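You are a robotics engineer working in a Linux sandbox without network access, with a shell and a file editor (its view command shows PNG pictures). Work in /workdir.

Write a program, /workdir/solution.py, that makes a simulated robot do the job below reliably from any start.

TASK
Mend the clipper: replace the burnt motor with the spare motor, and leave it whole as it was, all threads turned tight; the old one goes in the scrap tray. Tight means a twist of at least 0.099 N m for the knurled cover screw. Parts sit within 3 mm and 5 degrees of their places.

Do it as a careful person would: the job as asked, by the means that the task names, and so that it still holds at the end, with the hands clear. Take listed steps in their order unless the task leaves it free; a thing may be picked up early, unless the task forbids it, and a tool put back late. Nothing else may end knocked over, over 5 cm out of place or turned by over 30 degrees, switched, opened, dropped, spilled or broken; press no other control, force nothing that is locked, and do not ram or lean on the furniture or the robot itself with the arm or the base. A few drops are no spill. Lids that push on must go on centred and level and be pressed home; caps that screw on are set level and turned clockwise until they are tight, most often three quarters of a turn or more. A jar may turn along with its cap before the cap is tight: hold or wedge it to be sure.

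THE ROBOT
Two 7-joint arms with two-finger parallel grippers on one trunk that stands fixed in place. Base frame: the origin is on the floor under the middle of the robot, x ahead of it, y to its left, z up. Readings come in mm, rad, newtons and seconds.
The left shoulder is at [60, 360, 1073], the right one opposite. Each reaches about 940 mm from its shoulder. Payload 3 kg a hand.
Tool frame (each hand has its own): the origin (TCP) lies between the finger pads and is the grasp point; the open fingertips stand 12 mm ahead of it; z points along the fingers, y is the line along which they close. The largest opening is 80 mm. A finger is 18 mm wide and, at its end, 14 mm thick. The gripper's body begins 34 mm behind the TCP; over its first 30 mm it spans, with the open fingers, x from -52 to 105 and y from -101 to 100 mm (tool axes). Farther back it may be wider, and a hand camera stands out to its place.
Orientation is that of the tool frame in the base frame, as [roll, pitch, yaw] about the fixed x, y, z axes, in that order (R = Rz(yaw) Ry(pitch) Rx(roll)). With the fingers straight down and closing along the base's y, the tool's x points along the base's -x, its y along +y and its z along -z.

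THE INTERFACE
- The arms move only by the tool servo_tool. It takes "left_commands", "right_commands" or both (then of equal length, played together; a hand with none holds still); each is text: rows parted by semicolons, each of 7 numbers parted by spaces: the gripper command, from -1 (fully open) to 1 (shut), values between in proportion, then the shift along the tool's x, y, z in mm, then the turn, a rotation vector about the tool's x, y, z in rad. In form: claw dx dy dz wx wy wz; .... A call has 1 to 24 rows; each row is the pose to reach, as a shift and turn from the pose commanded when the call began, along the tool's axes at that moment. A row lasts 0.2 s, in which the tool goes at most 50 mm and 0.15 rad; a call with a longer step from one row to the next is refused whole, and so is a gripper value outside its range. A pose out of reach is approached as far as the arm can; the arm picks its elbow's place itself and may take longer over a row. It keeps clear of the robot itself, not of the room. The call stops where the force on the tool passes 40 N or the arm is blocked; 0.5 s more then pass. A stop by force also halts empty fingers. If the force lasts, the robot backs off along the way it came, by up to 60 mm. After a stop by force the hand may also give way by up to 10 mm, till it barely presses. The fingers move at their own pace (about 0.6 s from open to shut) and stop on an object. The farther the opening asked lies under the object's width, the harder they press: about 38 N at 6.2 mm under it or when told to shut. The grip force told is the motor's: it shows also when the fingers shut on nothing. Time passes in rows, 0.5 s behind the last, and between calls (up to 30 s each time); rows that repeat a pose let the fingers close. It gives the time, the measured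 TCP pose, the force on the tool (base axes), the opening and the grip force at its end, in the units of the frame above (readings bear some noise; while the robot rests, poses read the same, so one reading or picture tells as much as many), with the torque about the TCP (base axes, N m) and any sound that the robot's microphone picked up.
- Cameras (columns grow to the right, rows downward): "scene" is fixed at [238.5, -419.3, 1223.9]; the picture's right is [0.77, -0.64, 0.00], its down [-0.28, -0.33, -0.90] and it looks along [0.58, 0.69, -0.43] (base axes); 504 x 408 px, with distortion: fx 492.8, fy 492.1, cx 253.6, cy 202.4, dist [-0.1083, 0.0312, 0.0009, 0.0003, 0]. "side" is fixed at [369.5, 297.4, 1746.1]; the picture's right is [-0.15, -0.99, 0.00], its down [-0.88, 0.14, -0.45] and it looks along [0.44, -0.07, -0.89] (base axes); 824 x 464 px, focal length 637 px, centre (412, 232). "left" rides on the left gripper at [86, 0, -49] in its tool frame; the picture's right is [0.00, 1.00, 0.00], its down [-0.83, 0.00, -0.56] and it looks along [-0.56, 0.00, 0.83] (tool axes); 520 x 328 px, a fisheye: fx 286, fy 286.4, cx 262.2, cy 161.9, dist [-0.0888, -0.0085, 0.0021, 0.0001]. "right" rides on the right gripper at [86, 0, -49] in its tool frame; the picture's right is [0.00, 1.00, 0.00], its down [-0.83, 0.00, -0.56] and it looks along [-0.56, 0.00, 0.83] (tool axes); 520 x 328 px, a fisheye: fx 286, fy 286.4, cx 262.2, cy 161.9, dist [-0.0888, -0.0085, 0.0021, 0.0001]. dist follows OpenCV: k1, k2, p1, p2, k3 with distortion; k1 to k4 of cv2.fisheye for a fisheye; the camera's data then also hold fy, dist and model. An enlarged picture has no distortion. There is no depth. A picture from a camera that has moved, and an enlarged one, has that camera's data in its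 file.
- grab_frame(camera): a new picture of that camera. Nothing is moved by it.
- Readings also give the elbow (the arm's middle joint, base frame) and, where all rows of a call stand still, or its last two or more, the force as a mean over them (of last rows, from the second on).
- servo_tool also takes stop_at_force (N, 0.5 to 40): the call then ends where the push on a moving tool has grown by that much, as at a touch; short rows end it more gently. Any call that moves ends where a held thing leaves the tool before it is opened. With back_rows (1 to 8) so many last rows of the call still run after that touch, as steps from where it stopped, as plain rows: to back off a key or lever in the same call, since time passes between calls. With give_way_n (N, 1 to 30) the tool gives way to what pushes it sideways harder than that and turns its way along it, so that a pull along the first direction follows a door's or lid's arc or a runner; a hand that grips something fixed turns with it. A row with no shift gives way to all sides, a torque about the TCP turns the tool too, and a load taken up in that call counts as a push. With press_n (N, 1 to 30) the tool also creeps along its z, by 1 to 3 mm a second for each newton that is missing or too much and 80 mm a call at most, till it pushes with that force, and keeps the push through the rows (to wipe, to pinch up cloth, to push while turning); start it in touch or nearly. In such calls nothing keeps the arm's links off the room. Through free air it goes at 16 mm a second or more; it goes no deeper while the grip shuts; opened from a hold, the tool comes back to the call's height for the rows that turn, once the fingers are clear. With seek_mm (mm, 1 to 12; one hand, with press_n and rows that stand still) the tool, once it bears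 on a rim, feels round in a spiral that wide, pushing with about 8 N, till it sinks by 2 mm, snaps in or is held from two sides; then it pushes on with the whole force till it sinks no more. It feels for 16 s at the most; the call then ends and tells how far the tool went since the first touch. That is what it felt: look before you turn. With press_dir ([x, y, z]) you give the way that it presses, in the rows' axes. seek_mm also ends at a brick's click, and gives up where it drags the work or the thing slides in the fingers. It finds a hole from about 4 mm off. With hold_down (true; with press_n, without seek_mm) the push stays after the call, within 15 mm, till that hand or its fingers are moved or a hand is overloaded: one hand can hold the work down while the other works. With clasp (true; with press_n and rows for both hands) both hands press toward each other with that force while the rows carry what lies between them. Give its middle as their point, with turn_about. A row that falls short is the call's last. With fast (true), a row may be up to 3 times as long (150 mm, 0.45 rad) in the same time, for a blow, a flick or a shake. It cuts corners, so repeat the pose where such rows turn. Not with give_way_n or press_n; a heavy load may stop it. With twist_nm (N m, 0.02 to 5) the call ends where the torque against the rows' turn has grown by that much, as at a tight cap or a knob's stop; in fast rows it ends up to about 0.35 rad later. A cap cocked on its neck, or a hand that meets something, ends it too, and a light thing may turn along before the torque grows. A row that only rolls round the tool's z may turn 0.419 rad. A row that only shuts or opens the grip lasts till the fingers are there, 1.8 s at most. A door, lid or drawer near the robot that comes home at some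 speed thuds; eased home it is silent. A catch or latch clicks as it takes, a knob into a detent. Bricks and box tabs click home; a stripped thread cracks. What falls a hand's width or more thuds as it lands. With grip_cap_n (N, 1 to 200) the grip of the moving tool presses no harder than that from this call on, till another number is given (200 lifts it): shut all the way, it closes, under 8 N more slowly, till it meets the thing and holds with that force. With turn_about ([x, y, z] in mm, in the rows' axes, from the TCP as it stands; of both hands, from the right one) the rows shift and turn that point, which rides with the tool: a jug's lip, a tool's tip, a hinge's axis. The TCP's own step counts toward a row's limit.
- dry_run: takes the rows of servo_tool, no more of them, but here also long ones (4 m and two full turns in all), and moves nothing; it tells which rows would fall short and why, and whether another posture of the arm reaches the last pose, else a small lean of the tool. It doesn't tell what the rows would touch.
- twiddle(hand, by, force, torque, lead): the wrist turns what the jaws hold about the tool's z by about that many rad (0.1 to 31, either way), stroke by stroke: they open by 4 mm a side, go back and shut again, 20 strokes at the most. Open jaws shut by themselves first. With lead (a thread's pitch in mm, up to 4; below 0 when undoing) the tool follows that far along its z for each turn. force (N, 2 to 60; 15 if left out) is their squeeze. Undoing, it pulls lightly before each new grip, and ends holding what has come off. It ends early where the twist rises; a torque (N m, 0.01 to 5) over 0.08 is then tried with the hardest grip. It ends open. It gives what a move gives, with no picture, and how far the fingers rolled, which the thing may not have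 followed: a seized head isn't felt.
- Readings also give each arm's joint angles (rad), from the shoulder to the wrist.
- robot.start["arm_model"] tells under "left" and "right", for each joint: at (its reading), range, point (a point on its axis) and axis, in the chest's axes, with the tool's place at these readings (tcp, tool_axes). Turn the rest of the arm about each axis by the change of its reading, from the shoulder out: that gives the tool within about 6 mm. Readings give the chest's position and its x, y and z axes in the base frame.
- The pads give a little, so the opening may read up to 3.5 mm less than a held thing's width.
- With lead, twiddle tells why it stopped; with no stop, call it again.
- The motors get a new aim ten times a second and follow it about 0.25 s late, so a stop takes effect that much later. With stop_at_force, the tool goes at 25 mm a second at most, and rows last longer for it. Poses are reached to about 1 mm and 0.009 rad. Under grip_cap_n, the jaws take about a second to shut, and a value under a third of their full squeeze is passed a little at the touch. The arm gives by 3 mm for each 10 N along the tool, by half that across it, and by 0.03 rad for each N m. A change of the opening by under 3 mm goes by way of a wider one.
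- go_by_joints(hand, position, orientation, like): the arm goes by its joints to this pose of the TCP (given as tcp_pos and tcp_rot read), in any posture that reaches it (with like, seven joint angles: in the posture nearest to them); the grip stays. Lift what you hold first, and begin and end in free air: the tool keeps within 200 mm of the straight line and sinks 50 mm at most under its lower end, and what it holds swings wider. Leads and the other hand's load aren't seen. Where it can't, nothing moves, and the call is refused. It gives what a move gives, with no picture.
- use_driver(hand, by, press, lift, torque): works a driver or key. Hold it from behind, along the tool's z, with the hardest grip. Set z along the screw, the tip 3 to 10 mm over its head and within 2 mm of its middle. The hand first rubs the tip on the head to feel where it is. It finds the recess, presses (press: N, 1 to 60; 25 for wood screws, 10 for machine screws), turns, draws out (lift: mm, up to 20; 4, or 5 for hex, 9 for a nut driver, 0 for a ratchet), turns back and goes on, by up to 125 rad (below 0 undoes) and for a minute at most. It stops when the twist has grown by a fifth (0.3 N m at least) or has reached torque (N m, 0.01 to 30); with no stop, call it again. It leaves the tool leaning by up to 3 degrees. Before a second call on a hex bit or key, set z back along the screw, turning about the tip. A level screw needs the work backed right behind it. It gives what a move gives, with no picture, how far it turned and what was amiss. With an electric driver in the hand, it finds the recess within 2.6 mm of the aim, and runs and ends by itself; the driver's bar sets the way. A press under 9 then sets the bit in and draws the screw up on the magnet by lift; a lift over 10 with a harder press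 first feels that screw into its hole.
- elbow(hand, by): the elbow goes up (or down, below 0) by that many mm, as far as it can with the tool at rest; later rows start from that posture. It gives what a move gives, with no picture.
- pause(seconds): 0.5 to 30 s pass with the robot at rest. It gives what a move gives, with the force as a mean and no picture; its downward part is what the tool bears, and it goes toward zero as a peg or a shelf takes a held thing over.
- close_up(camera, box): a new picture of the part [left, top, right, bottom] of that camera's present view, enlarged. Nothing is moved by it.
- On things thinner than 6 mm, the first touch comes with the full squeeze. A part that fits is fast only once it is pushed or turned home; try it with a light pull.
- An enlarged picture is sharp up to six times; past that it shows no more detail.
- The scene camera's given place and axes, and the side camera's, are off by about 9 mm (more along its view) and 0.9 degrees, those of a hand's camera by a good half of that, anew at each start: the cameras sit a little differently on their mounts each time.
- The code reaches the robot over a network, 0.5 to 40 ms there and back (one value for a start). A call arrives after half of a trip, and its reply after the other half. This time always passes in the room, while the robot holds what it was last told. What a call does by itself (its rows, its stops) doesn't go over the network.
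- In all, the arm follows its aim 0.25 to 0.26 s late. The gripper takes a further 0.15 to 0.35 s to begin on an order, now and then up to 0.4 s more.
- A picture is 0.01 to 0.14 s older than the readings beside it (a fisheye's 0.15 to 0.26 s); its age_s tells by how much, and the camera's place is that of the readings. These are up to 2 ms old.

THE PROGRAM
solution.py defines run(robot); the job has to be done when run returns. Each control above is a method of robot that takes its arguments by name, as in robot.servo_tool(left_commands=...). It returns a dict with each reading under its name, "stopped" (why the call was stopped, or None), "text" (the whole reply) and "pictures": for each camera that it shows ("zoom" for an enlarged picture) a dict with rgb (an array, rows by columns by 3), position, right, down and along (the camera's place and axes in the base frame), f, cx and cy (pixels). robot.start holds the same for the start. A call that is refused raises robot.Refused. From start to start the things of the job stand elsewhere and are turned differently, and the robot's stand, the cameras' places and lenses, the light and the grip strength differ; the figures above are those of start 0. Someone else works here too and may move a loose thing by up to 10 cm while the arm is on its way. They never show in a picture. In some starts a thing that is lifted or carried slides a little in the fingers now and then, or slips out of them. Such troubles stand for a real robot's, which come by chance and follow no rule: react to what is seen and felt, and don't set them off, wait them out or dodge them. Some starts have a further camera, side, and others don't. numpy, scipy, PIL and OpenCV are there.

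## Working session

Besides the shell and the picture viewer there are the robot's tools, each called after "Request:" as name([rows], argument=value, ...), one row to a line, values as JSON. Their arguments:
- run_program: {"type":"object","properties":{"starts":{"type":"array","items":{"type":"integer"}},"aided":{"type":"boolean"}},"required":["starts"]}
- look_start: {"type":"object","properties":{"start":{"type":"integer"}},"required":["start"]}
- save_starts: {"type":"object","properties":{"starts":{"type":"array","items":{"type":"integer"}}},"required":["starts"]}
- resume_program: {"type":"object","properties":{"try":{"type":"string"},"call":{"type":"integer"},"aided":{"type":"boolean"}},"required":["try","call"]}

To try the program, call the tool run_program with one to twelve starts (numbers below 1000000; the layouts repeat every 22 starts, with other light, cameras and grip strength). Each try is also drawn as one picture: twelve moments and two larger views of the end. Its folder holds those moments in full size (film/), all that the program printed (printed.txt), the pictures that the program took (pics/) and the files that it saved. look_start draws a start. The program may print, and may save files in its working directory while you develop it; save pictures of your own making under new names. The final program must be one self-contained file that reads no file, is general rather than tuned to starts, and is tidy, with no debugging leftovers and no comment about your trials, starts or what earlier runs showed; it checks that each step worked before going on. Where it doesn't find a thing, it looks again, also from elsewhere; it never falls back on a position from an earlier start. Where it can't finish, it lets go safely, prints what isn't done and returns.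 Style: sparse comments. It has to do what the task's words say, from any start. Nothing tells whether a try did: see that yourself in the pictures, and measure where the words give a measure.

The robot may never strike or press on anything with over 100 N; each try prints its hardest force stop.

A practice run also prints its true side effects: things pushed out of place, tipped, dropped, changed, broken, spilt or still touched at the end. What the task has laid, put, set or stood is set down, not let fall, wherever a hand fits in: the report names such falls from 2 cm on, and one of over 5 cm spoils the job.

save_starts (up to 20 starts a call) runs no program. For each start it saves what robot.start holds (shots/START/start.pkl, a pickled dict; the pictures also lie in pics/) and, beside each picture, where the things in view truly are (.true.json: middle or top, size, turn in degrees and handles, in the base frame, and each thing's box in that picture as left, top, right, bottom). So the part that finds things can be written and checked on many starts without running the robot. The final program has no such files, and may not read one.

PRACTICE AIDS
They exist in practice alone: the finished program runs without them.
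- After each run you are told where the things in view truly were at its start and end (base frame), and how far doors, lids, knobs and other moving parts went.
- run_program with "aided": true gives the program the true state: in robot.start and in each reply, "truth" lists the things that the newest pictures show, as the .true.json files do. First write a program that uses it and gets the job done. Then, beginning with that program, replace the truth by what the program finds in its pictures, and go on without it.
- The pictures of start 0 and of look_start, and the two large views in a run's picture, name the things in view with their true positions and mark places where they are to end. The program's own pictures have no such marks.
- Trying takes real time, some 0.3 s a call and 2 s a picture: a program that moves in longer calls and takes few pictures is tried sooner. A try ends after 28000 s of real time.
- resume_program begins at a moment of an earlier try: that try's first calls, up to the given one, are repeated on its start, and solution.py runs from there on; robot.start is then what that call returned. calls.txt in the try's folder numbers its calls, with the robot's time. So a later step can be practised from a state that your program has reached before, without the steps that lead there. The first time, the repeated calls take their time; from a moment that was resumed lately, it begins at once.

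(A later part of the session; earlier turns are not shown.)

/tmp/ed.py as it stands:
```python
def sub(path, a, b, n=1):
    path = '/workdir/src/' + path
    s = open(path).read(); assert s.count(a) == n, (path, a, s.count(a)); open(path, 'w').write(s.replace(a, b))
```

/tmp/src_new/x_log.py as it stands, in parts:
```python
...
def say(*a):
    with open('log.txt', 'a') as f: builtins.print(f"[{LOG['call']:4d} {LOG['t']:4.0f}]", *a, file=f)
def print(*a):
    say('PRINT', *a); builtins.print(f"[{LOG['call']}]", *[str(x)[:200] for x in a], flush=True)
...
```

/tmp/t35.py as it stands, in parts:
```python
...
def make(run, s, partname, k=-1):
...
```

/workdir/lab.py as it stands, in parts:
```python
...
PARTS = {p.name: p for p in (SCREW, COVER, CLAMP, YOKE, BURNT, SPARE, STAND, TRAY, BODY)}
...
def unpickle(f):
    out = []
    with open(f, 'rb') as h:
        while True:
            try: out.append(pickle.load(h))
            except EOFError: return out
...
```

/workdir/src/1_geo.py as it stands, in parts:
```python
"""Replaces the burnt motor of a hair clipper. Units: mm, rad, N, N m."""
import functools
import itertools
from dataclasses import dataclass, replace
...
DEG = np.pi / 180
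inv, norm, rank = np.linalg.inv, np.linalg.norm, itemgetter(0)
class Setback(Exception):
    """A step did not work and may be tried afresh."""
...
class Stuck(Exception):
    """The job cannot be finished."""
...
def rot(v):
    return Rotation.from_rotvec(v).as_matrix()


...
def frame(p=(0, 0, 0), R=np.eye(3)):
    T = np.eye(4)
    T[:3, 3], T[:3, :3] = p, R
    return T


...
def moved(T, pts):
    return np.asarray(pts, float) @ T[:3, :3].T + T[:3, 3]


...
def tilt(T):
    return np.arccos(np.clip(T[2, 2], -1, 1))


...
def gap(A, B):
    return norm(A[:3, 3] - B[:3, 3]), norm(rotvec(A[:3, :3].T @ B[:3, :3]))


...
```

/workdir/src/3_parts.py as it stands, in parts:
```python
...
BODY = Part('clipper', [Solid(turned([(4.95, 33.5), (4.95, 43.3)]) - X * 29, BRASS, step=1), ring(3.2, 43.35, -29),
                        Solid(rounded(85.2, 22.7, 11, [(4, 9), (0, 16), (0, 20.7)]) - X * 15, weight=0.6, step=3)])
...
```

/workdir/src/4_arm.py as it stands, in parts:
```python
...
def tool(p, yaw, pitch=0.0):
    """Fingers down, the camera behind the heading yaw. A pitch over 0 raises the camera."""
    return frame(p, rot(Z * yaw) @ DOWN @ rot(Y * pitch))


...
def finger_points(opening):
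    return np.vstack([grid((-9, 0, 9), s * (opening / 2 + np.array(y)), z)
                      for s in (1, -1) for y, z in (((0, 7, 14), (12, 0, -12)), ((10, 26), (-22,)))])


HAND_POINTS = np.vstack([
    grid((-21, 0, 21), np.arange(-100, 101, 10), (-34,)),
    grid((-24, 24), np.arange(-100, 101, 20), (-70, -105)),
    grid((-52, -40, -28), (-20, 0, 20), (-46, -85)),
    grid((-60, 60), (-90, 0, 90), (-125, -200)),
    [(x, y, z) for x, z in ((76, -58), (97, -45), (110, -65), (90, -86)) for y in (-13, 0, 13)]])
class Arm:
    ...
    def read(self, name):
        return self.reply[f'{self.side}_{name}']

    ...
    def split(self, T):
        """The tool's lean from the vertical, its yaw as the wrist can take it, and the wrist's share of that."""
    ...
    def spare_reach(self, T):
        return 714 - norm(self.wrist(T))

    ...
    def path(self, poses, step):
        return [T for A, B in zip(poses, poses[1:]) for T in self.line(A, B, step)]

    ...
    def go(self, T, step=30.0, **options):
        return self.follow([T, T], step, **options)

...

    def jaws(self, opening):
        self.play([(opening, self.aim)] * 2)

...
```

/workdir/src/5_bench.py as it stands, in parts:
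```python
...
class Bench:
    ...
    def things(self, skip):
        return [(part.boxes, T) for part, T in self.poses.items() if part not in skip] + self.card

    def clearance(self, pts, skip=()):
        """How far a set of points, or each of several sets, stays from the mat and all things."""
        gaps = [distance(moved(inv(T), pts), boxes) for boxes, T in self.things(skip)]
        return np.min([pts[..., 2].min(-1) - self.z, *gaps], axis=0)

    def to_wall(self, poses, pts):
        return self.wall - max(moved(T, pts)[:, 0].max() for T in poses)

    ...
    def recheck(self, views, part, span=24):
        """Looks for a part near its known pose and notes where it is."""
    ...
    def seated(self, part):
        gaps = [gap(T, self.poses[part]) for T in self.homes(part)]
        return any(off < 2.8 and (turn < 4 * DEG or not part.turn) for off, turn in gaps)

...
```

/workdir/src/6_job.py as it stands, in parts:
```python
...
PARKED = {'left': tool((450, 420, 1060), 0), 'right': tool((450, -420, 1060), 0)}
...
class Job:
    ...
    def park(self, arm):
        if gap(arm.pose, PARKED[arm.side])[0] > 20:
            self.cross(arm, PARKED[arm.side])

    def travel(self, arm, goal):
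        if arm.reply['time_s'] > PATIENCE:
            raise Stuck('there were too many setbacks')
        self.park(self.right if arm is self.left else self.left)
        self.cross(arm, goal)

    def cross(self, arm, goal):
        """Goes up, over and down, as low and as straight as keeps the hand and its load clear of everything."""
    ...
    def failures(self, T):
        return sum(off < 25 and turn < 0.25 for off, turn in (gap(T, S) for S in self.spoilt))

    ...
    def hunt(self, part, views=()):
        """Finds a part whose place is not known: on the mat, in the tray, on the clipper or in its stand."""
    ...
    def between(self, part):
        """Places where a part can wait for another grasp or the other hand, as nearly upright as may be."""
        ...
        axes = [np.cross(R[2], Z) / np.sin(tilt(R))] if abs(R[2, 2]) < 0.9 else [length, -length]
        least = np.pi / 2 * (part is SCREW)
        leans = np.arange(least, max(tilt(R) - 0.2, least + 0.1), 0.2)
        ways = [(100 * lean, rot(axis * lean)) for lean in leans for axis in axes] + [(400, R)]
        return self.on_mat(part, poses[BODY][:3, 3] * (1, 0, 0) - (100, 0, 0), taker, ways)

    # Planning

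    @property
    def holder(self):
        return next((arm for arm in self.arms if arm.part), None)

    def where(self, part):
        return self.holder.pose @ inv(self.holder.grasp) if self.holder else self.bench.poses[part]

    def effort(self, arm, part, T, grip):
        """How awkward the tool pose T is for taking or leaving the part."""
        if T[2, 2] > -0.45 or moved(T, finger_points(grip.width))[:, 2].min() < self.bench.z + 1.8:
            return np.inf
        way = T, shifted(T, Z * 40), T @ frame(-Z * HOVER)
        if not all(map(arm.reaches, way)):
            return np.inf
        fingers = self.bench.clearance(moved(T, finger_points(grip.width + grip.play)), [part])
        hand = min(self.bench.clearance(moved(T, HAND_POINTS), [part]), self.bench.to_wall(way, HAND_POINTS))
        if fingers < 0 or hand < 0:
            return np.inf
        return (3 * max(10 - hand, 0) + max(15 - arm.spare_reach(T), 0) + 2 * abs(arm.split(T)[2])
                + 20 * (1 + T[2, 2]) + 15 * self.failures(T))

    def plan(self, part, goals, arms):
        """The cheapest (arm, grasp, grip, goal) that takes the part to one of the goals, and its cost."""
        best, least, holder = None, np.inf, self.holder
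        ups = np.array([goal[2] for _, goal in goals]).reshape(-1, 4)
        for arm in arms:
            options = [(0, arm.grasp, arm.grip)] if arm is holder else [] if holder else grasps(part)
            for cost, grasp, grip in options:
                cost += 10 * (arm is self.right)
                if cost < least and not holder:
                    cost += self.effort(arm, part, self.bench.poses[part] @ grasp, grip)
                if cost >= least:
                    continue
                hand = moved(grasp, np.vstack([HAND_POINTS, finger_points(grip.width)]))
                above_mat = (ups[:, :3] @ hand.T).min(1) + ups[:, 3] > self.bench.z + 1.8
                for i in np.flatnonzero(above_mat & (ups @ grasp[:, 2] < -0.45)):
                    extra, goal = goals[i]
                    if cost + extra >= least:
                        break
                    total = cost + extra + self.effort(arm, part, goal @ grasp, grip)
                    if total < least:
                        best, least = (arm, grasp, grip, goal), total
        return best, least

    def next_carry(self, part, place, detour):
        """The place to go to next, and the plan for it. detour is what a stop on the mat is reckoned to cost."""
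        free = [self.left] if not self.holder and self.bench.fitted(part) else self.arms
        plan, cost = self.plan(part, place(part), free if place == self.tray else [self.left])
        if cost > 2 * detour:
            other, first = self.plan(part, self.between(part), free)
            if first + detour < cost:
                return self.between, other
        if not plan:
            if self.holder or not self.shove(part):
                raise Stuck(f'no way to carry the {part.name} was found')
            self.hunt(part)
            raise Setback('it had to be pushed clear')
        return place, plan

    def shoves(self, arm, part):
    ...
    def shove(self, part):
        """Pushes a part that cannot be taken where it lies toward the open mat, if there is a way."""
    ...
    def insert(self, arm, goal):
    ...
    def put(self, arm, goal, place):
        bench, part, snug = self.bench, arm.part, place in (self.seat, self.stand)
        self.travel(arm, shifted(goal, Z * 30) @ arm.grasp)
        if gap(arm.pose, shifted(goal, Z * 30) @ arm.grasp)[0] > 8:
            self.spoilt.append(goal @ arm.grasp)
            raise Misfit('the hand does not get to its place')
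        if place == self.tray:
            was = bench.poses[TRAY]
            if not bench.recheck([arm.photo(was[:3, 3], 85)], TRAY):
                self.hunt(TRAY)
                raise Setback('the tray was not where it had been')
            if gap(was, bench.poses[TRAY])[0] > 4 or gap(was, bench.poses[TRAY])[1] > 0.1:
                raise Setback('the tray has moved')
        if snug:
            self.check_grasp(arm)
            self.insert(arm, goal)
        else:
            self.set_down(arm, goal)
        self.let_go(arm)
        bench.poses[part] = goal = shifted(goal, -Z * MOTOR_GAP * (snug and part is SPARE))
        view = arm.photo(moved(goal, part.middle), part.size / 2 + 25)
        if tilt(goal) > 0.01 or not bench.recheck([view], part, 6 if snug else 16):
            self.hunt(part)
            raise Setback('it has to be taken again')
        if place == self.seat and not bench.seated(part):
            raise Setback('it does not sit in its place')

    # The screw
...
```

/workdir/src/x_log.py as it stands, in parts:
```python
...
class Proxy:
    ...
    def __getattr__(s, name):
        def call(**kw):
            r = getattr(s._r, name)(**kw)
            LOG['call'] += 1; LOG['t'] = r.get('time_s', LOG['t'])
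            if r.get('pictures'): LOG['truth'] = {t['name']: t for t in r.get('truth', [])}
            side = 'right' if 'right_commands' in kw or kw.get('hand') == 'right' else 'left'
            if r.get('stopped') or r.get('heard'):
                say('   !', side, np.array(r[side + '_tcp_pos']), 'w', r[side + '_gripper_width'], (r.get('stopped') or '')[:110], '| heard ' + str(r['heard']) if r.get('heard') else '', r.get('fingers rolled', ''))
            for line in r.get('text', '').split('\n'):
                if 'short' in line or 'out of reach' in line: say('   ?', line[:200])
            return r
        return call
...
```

```bash
cd /workdir && cat > /tmp/e1.py <<'E'
import sys; sys.path.insert(0,'/tmp')
from ed import sub
sub('1_geo.py', 'import functools\n', 'import contextlib\nimport functools\n')
sub('4_arm.py', '''    def jaws(self, opening):
''', '''    @property
    def wound_up(self):
        """Whether the wrist has turned over, as it may after a strong lean."""
        return abs(self.read('joint angles')[4]) > 1.8

    def unwind(self, T):
        """Goes to T in the posture that the arm began with."""
        with contextlib.suppress(self.robot.Refused):
            self.reply = self.robot.go_by_joints(
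                hand=self.side, position=T[:3, 3].tolist(), like=list(self.robot.start[f'{self.side}_joint angles']),
                orientation=Rotation.from_matrix(T[:3, :3]).as_euler('xyz').tolist())
        self.aim = self.pose

    def jaws(self, opening):
''')
sub('6_job.py', '''            self.cross(arm, PARKED[arm.side])

''', '''            self.cross(arm, PARKED[arm.side])
        if arm.wound_up:
            arm.unwind(PARKED[arm.side])

''')
sub('6_job.py', '''        self.park(self.right if arm is self.left else self.left)
''', '''        for other in self.arms:
            if other is not arm or arm.wound_up:
                self.park(other)
''')
sub('6_job.py', '''    def effort(self, arm, part, T, grip):
        """How awkward the tool pose T is for taking or leaving the part."""''', '''    def effort(self, arm, part, T, grip, overlap=0):
        """How awkward the tool pose T is for taking or leaving the part. overlap is how far the hand may reach
        into the rough outlines of other things."""''')
sub('6_job.py', '''        hand = min(self.bench.clearance(moved(T, HAND_POINTS), [part]), self.bench.to_wall(way, HAND_POINTS))
        if fingers < 0 or hand < 0:
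            return np.inf
        return (3 * max(10 - hand, 0) + max(15 - arm.spare_reach(T), 0) + 2 * abs(arm.split(T)[2])
                + 20 * (1 + T[2, 2]) + 15 * self.failures(T))

    def plan(self, part, goals, arms):
''', '''        hand = min(self.bench.clearance(np.vstack([moved(S, HAND_POINTS) for S in way[::2]]), [part]),
                   self.bench.to_wall(way, HAND_POINTS))
        if min(fingers, hand) < -overlap:
            return np.inf
        return (3 * max(10 - hand, 0) - 20 * min(fingers, hand, 0) + max(15 - arm.spare_reach(T), 0)
                + 2 * abs(arm.split(T)[2]) + 20 * (1 + T[2, 2]) + 15 * self.failures(T))

    def plan(self, part, goals, arms, overlap=0):
''')
sub('6_job.py', "cost += self.effort(arm, part, self.bench.poses[part] @ grasp, grip)", "cost += self.effort(arm, part, self.bench.poses[part] @ grasp, grip, overlap)")
sub('6_job.py', '''        if not plan:
            if self.holder or not self.shove(part):
                raise Stuck(f'no way to carry the {part.name} was found')
            self.hunt(part)
            raise Setback('it had to be pushed clear')
        return place, plan
''', '''        if not plan and not self.holder:
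            if self.shove(part):
                self.hunt(part)
                raise Setback('it had to be pushed clear')
            place, (plan, _) = self.between, self.plan(part, self.between(part), free, overlap=6)
        if not plan:
            raise Stuck(f'no way to carry the {part.name} was found')
        return place, plan
''')
sub('6_job.py', '''        if tilt(goal) > 0.01 or not bench.recheck([view], part, 6 if snug else 16):
            self.hunt(part)
            raise Setback('it has to be taken again')
        if place == self.seat and not bench.seated(part):
            raise Setback('it does not sit in its place')
''', '''        seen = tilt(goal) < 0.01 and bench.recheck([view], part, 6 if snug else 16)
        if not seen or place == self.seat and not bench.seated(part):
            self.hunt(part)
            raise Setback('it is not seen upright in its place')
''')
sub('x_log.py', "            for line in r.get('text', '').split('\\n'):\n", "            j = r.get(side + '_joint angles')\n            if j is not None and abs(j[4]) > 1.3 and name != 'pause' and not r.get('pictures', {}).get('zoom'): say('   j', side, np.array(j), name)\n            for line in r.get('text', '').split('\\n'):\n")
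E
python3 /tmp/e1.py
cat > /tmp/t56.py <<'E'
from lab import *
sys.path.insert(0,'/tmp')
import t35
for run, s, name, kk in ((37,99,'screw','identify'),(37,116,'yoke','tumbled'),(34,92,'clamp','identify'),(34,96,'screw','identify'),(34,101,'screw','tumbled')):
    job = t35.make(run, s, name); b = job.bench; part = PARTS[name]; B = b.poses[BODY]
    b.poses[part] = T = [m for m in unpickle(f'runs/0{run}_start{s}/matches.pkl') if m['part'] == name and m['who'] == kk][-1]['T']
    t=time.time(); r, c = job.plan(part, job.between(part), [job.left], 6)
    print(s, name, round(c) if r else c, end=' ')
    if r:
        P = T @ r[1]; print('tcp', (inv(B)@P)[:3,3].round(), 'z', (inv(B)@P)[:3,2].round(2), r[2].width, r[2].play, 'f', b.clearance(moved(P, finger_points(r[2].width + r[2].play)), [part]).round(1), 'h', b.clearance(moved(P, HAND_POINTS), [part]).round(1), 'tilt', round(tilt(r[3])/DEG), end='')
    print(' ', round(time.time()-t), 's')
E
./py /tmp/t56.py
cat > src/x_flip.py <<'E'


def run(robot):
    np.set_printoptions(precision=2, suppress=True)
    job = Job(robot); arm = job.left
    def show(tag): print(tag, np.array(arm.read('joint angles')), np.round(gap(arm.pose, T), 3), arm.wound_up)
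    p = np.array([600, 50, 900.])
    for yaw0 in (0, -60):
        T = tool(p, yaw0 * DEG); job.travel(arm, T); show('down')
        for az in (80, 40, 0, -30):
            T = frame(p, rot(rot(Z * az * DEG) @ Y * -60 * DEG)) @ tool(0 * Z, yaw0 * DEG); arm.go(T); show(f'az {az}')
        T = tool(p, yaw0 * DEG); arm.go(T); show('down again')
        job.travel(arm, T); show('after travel')
E
./build.sh src/[0-9]_*.py src/x_flip.py
```

```text
99 screw 220 tcp [-145.   33.   17.] z [-0.06  0.16 -0.98] 16 10 f -0.7 h -0.7 tilt 90  2 s
116 yoke 203 tcp [56.  7. 42.] z [-0.29  0.06 -0.96] 26 10 f -5.6 h 27.6 tilt 0  3 s
92 clamp 172 tcp [-69.  61.  20.] z [-0.31  0.14 -0.94] 35 10 f -1.3 h 2.3 tilt 23  2 s
96 screw 440 tcp [-105.   40.   17.] z [ 0.04  0.17 -0.98] 16 10 f -3.7 h -2.1 tilt 159  1 s
101 screw inf   1 s
```

Request:
run_program(starts=[103], aided=true)

```text
start 103: the program ran to its end; ended at 35 s after 15 calls; force stops 0; side effects: none; picture: runs/038_start103/film.png
truly, at the start (base frame, mm): spare motor middle [830.0, 25.0, 752.0], turned -84.0 degrees; clipper cover middle [740.0, 120.0, 778.0], turned -90.0 degrees; knurled cover screw middle [740.0, 134.0, 790.0], turned -90.0 degrees; scrap tray top [743.0, -120.0, 746.0], turned -117.0 degrees; scrap tray middle [743.0, -120.0, 753.0], turned -117.0 degrees; leaflet middle [889.0, 420.0, 875.0], turned -90.0 degrees; hair clipper body middle [740.0, 105.0, 768.0], turned -90.0 degrees
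truly, at the end (base frame, mm): spare motor middle [830.0, 25.0, 752.0], turned -84.0 degrees; clipper cover middle [740.0, 120.0, 778.0], turned -90.0 degrees; knurled cover screw middle [740.0, 134.0, 790.0], turned -90.0 degrees; scrap tray top [743.0, -120.0, 746.0], turned -117.0 degrees; hair clipper body middle [740.0, 105.0, 768.0], turned -90.0 degrees; scrap tray middle [743.0, -120.0, 753.0], turned -117.0 degrees
down [ 0.36  0.44  0.16  1.94 -0.1   0.78  0.58] [1.97 0.  ] False
az 80 [ 0.85  0.81 -0.11  1.44 -0.74  1.61  1.  ] [0.49 0.  ] False
az 40 [ 0.93  0.52 -0.2   1.97 -1.25  1.01  1.66] [0.6 0. ] False
az 0 [ 1.75  1.12 -1.2   2.36 -0.12 -0.42  1.34] [1.35 0.  ] False
az -30 [ 1.57  0.92 -1.02  2.37  0.04 -0.58  1.06] [0.3  0.37] False
down again [ 0.62  0.44 -0.11  1.93  0.06  0.78  0.48] [0.54 0.  ] False
after travel [ 0.62  0.44 -0.11  1.94  0.06  0.77  0.48] [0.45 0.  ] False
down [ 0.45  0.44  0.07  1.93 -0.05  0.77 -0.49] [1.02 0.01] False
az 80 [ 0.9   0.8  -0.18  1.45 -0.7   1.58 -0.06] [0.98 0.01] False
az 40 [ 1.    0.52 -0.29  1.98 -1.21  0.99  0.6 ] [1.03 0.  ] False
az 0 [ 0.95  0.4  -0.39  2.15 -2.14  0.5   1.62] [1.09 0.  ] True
az -30 [-0.8   1.09  1.25  2.21 -2.72  0.64  1.26] [1.29 0.  ] True
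down again [-0.5   0.93  1.2   1.87 -0.99  1.1   0.05] [0.73 0.01] False
after travel [-0.5   0.93  1.2   1.86 -0.98  1.11  0.05] [0.62 0.01] False
```

```bash
cd /workdir && ls && cat build.sh && wc -l src/*.py
```

```text
__pycache__
base.py
build.sh
dev.py
lab.py
lg
mock.py
mont.py
old
pics
py
runs
shots
solution.py
src
start0
v
vis.py
#!/bin/sh
cd /workdir; cat "$@" > solution.py; python3 -m py_compile solution.py
   86 src/1_geo.py
  254 src/2_vis.py
  121 src/3_parts.py
  188 src/4_arm.py
  284 src/5_bench.py
  752 src/6_job.py
   33 src/x_drop.py
   20 src/x_fall.py
   13 src/x_flip.py
   42 src/x_gather.py
   20 src/x_grip.py
   13 src/x_hand.py
  107 src/x_log.py
   30 src/x_move.py
   22 src/x_push.py
    3 src/x_quick.py
   24 src/x_seek.py
 2012 total
```

```bash
cd /workdir && cat src/4_arm.py && cat src/x_flip.py
```

```text
# Arms

SHOULDER = {'left': np.array([60., 360., 1073.]), 'right': np.array([60., -360., 1073.])}
WRIST_MIDDLE = {'left': -0.785, 'right': 0.785}
CAMERA = frame((86, 0, -49), np.array([[0, 1, 0], [-0.8272, 0, -0.5619], [-0.5619, 0, 0.8272]]).T)


def tool(p, yaw, pitch=0.0):
    """Fingers down, the camera behind the heading yaw. A pitch over 0 raises the camera."""
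    return frame(p, rot(Z * yaw) @ DOWN @ rot(Y * pitch))


def aimed_at(p, yaw, pitch, distance):
    T = tool((0, 0, 0), yaw, pitch)
    return shifted(T, p - moved(T @ CAMERA, Z * distance))


def finger_solids(opening):
    return [Solid(np.vstack([grid((-10, 10), s * (opening / 2 + np.array([-0.5, 16])), (13, -10)),
                             grid((-12, 12), s * (opening / 2 + np.array([2, 32])), (-45,))]), weight=0)
            for s in (1, -1)]


def finger_points(opening):
    return np.vstack([grid((-9, 0, 9), s * (opening / 2 + np.array(y)), z)
                      for s in (1, -1) for y, z in (((0, 7, 14), (12, 0, -12)), ((10, 26), (-22,)))])


HAND_POINTS = np.vstack([
    grid((-21, 0, 21), np.arange(-100, 101, 10), (-34,)),
    grid((-24, 24), np.arange(-100, 101, 20), (-70, -105)),
    grid((-52, -40, -28), (-20, 0, 20), (-46, -85)),
    grid((-60, 60), (-90, 0, 90), (-125, -200)),
    [(x, y, z) for x, z in ((76, -58), (97, -45), (110, -65), (90, -86)) for y in (-13, 0, 13)]])


class Arm:
    def __init__(self, robot, side):
        self.robot, self.side = robot, side
        self.reply, self.lens = robot.start, robot.start['pictures'][side]
        self.aim, self.opening = self.pose, 80.0
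        self.part = self.grasp = self.grip = None
        self.camera, self.mount, self.mat_hue = inv(self.pose) @ camera_pose(self.lens), np.zeros(6), np.zeros(2)

    def read(self, name):
        return self.reply[f'{self.side}_{name}']

    @property
    def pose(self):
        return frame(self.read('tcp_pos'), Rotation.from_euler('xyz', self.read('tcp_rot')).as_matrix())

    @property
    def width(self):
        return self.read('gripper_width')

    def points(self):
        """The hand and what it holds, in the tool's frame."""
        held = [moved(inv(self.grasp), self.part.skin)] if self.part else []
        return np.vstack([HAND_POINTS, finger_points(self.width), *held])

    def split(self, T):
        """The tool's lean from the vertical, its yaw as the wrist can take it, and the wrist's share of that."""
        axis = np.cross(-Z, T[:3, 2])
        lean = axis * np.arctan2(norm(axis), -T[2, 2]) / max(norm(axis), 1e-9)
        out = T[:3, 3] - 207 * T[:3, 2] - SHOULDER[self.side]
        middle = np.arctan2(out[1], out[0]) + WRIST_MIDDLE[self.side]
        share = wrap(heading(rot(-lean) @ T[:3, :3] @ DOWN) - middle)
        return lean, middle + share, share

    def wrist(self, T):
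        """The wrist's place from the shoulder."""
        out = T[:3, 3] - 207 * T[:3, 2] - SHOULDER[self.side]
        across = out - T[:3, 2] * (out @ T[:3, 2])
        return out - 88 * across / norm(across)

    def spare_reach(self, T):
        return 714 - norm(self.wrist(T))

    def bend(self, T):
        """How far the hand bends down from the forearm, with the elbow up."""
        out = self.wrist(T)
        span = norm(out)
        forearm = np.arcsin(out[2] / span) - np.arccos((span ** 2 + 47600) / (786 * span)) - 0.21
        return forearm - np.arctan2(T[2, 2], T[:2, 2] @ out[:2] / norm(out[:2]))

    def reaches(self, T):
        return self.spare_reach(T) > 0 and abs(self.split(T)[2]) < 2.7 and self.bend(T) > -0.65

    def line(self, A, B, step, turn=0.14):
        (lean0, yaw0, _), (lean1, yaw1, _) = self.split(A), self.split(B)
        n = int(max(gap(A, B)[0] / step, (abs(yaw1 - yaw0) + norm(lean1 - lean0)) / turn)) + 1
        return [frame(A[:3, 3] + t * (B - A)[:3, 3],
                      rot(lean0 + t * (lean1 - lean0)) @ rot(Z * (yaw0 + t * (yaw1 - yaw0))) @ DOWN)
                for t in np.arange(1, n + 1) / n]

    def path(self, poses, step):
        return [T for A, B in zip(poses, poses[1:]) for T in self.line(A, B, step)]

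    def play(self, rows, **options):
        """Plays (opening, pose) rows in one call and tells why it stopped, if it did."""
        text = []
        for opening, T in rows:
            D = inv(self.aim) @ T
            text.append(' '.join(f'{v:.4f}' for v in (1 - opening / 40, *D[:3, 3], *rotvec(D))))
        self.reply = self.robot.servo_tool(**{f'{self.side}_commands': '; '.join(text)}, **options)
        self.opening, self.aim = rows[-1]
        off, turn = gap(self.aim, self.pose)
        if self.reply['stopped'] or off > 12 or turn > 0.12:
            self.aim = self.pose
        return self.reply['stopped']

    def follow(self, poses, step=45.0, **options):
        while poses:
            rows = self.path([self.aim, *poses], step)
            why = self.play([(self.opening, T) for T in rows[:20]], **options)
            if why:
                return why
            poses = rows[20:]

    def go(self, T, step=30.0, **options):
        return self.follow([T, T], step, **options)

    def lower(self, T, force=3.0, step=2.0):
        """Goes toward T until something is touched."""
        return self.follow([T], step, stop_at_force=force)

    def seek(self):
        """Feels round for the hole under what is held, and sinks into it."""
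        self.play([(self.opening, self.aim)] * 2, press_n=6, seek_mm=4, press_dir=[float(v) for v in -self.aim[2, :3]])
        self.aim = self.pose

    def rise(self, height, step=15.0):
        return self.follow([shifted(self.aim, Z * height)], step)

    def settle(self, T, within=0.6):
        """Corrects the command until the measured pose is T."""
        for _ in range(6):
            now = self.pose
            d, w = (T - now)[:3, 3], rotvec(T[:3, :3] @ now[:3, :3].T)
            if norm(d * [1, 1, 0.5]) < within and norm(w) < 0.018 * within:
                break
            gain = 1 if norm(d) > 1.5 else 0.7
            if self.follow([frame(self.aim[:3, 3] + gain * d, rot(gain * w) @ self.aim[:3, :3])], 10):
                break
        self.aim = self.pose

    @property
    def wound_up(self):
        """Whether the wrist has turned over, as it may after a strong lean."""
        return abs(self.read('joint angles')[4]) > 1.8

    def unwind(self, T):
        """Goes to T in the posture that the arm began with."""
        with contextlib.suppress(self.robot.Refused):
            self.reply = self.robot.go_by_joints(
                hand=self.side, position=T[:3, 3].tolist(), like=list(self.robot.start[f'{self.side}_joint angles']),
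                orientation=Rotation.from_matrix(T[:3, :3]).as_euler('xyz').tolist())
        self.aim = self.pose

    def jaws(self, opening):
        self.play([(opening, self.aim)] * 2)

    def rest(self, seconds=0.5):
        self.reply = self.robot.pause(seconds=seconds)

    def load(self):
        self.rest(1.0)
        return -self.read('mean force')[2]

    def photo(self, p=None, half=None):
        """The whole picture, or an enlarged one of half mm around the point p."""
        self.rest()
        pose = self.pose
        eye = pose @ self.camera @ correction(*self.mount)
        if p is None:
            pic = dict(self.robot.grab_frame(camera=self.side)['pictures'][self.side])
        else:
            size = np.array(self.lens['rgb'].shape[1::-1])
            h = min(half * self.lens['f'] / norm(p - eye[:3, 3]), size.min() / 2 - 1)
            centre = np.clip(project(self.lens, eye, p), h, size - h)
            reply = self.robot.close_up(camera=self.side, box=[float(v) for v in (*(centre - h), *(centre + h))])
            pic = dict(reply['pictures']['zoom'])
        # The camera's place is reckoned from the tool's reading, so that both share their errors.
        pic['position'] = (pose @ self.camera)[:3, 3]
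        held = [(self.part.solids, pose @ inv(self.grasp))] if self.part else []
        return View(pic, self.mount, self.mat_hue, [(finger_solids(self.width), pose), *held])




def run(robot):
    np.set_printoptions(precision=2, suppress=True)
    job = Job(robot); arm = job.left
    def show(tag): print(tag, np.array(arm.read('joint angles')), np.round(gap(arm.pose, T), 3), arm.wound_up)
    p = np.array([600, 50, 900.])
    for yaw0 in (0, -60):
        T = tool(p, yaw0 * DEG); job.travel(arm, T); show('down')
        for az in (80, 40, 0, -30):
            T = frame(p, rot(rot(Z * az * DEG) @ Y * -60 * DEG)) @ tool(0 * Z, yaw0 * DEG); arm.go(T); show(f'az {az}')
        T = tool(p, yaw0 * DEG); arm.go(T); show('down again')
        job.travel(arm, T); show('after travel')
```

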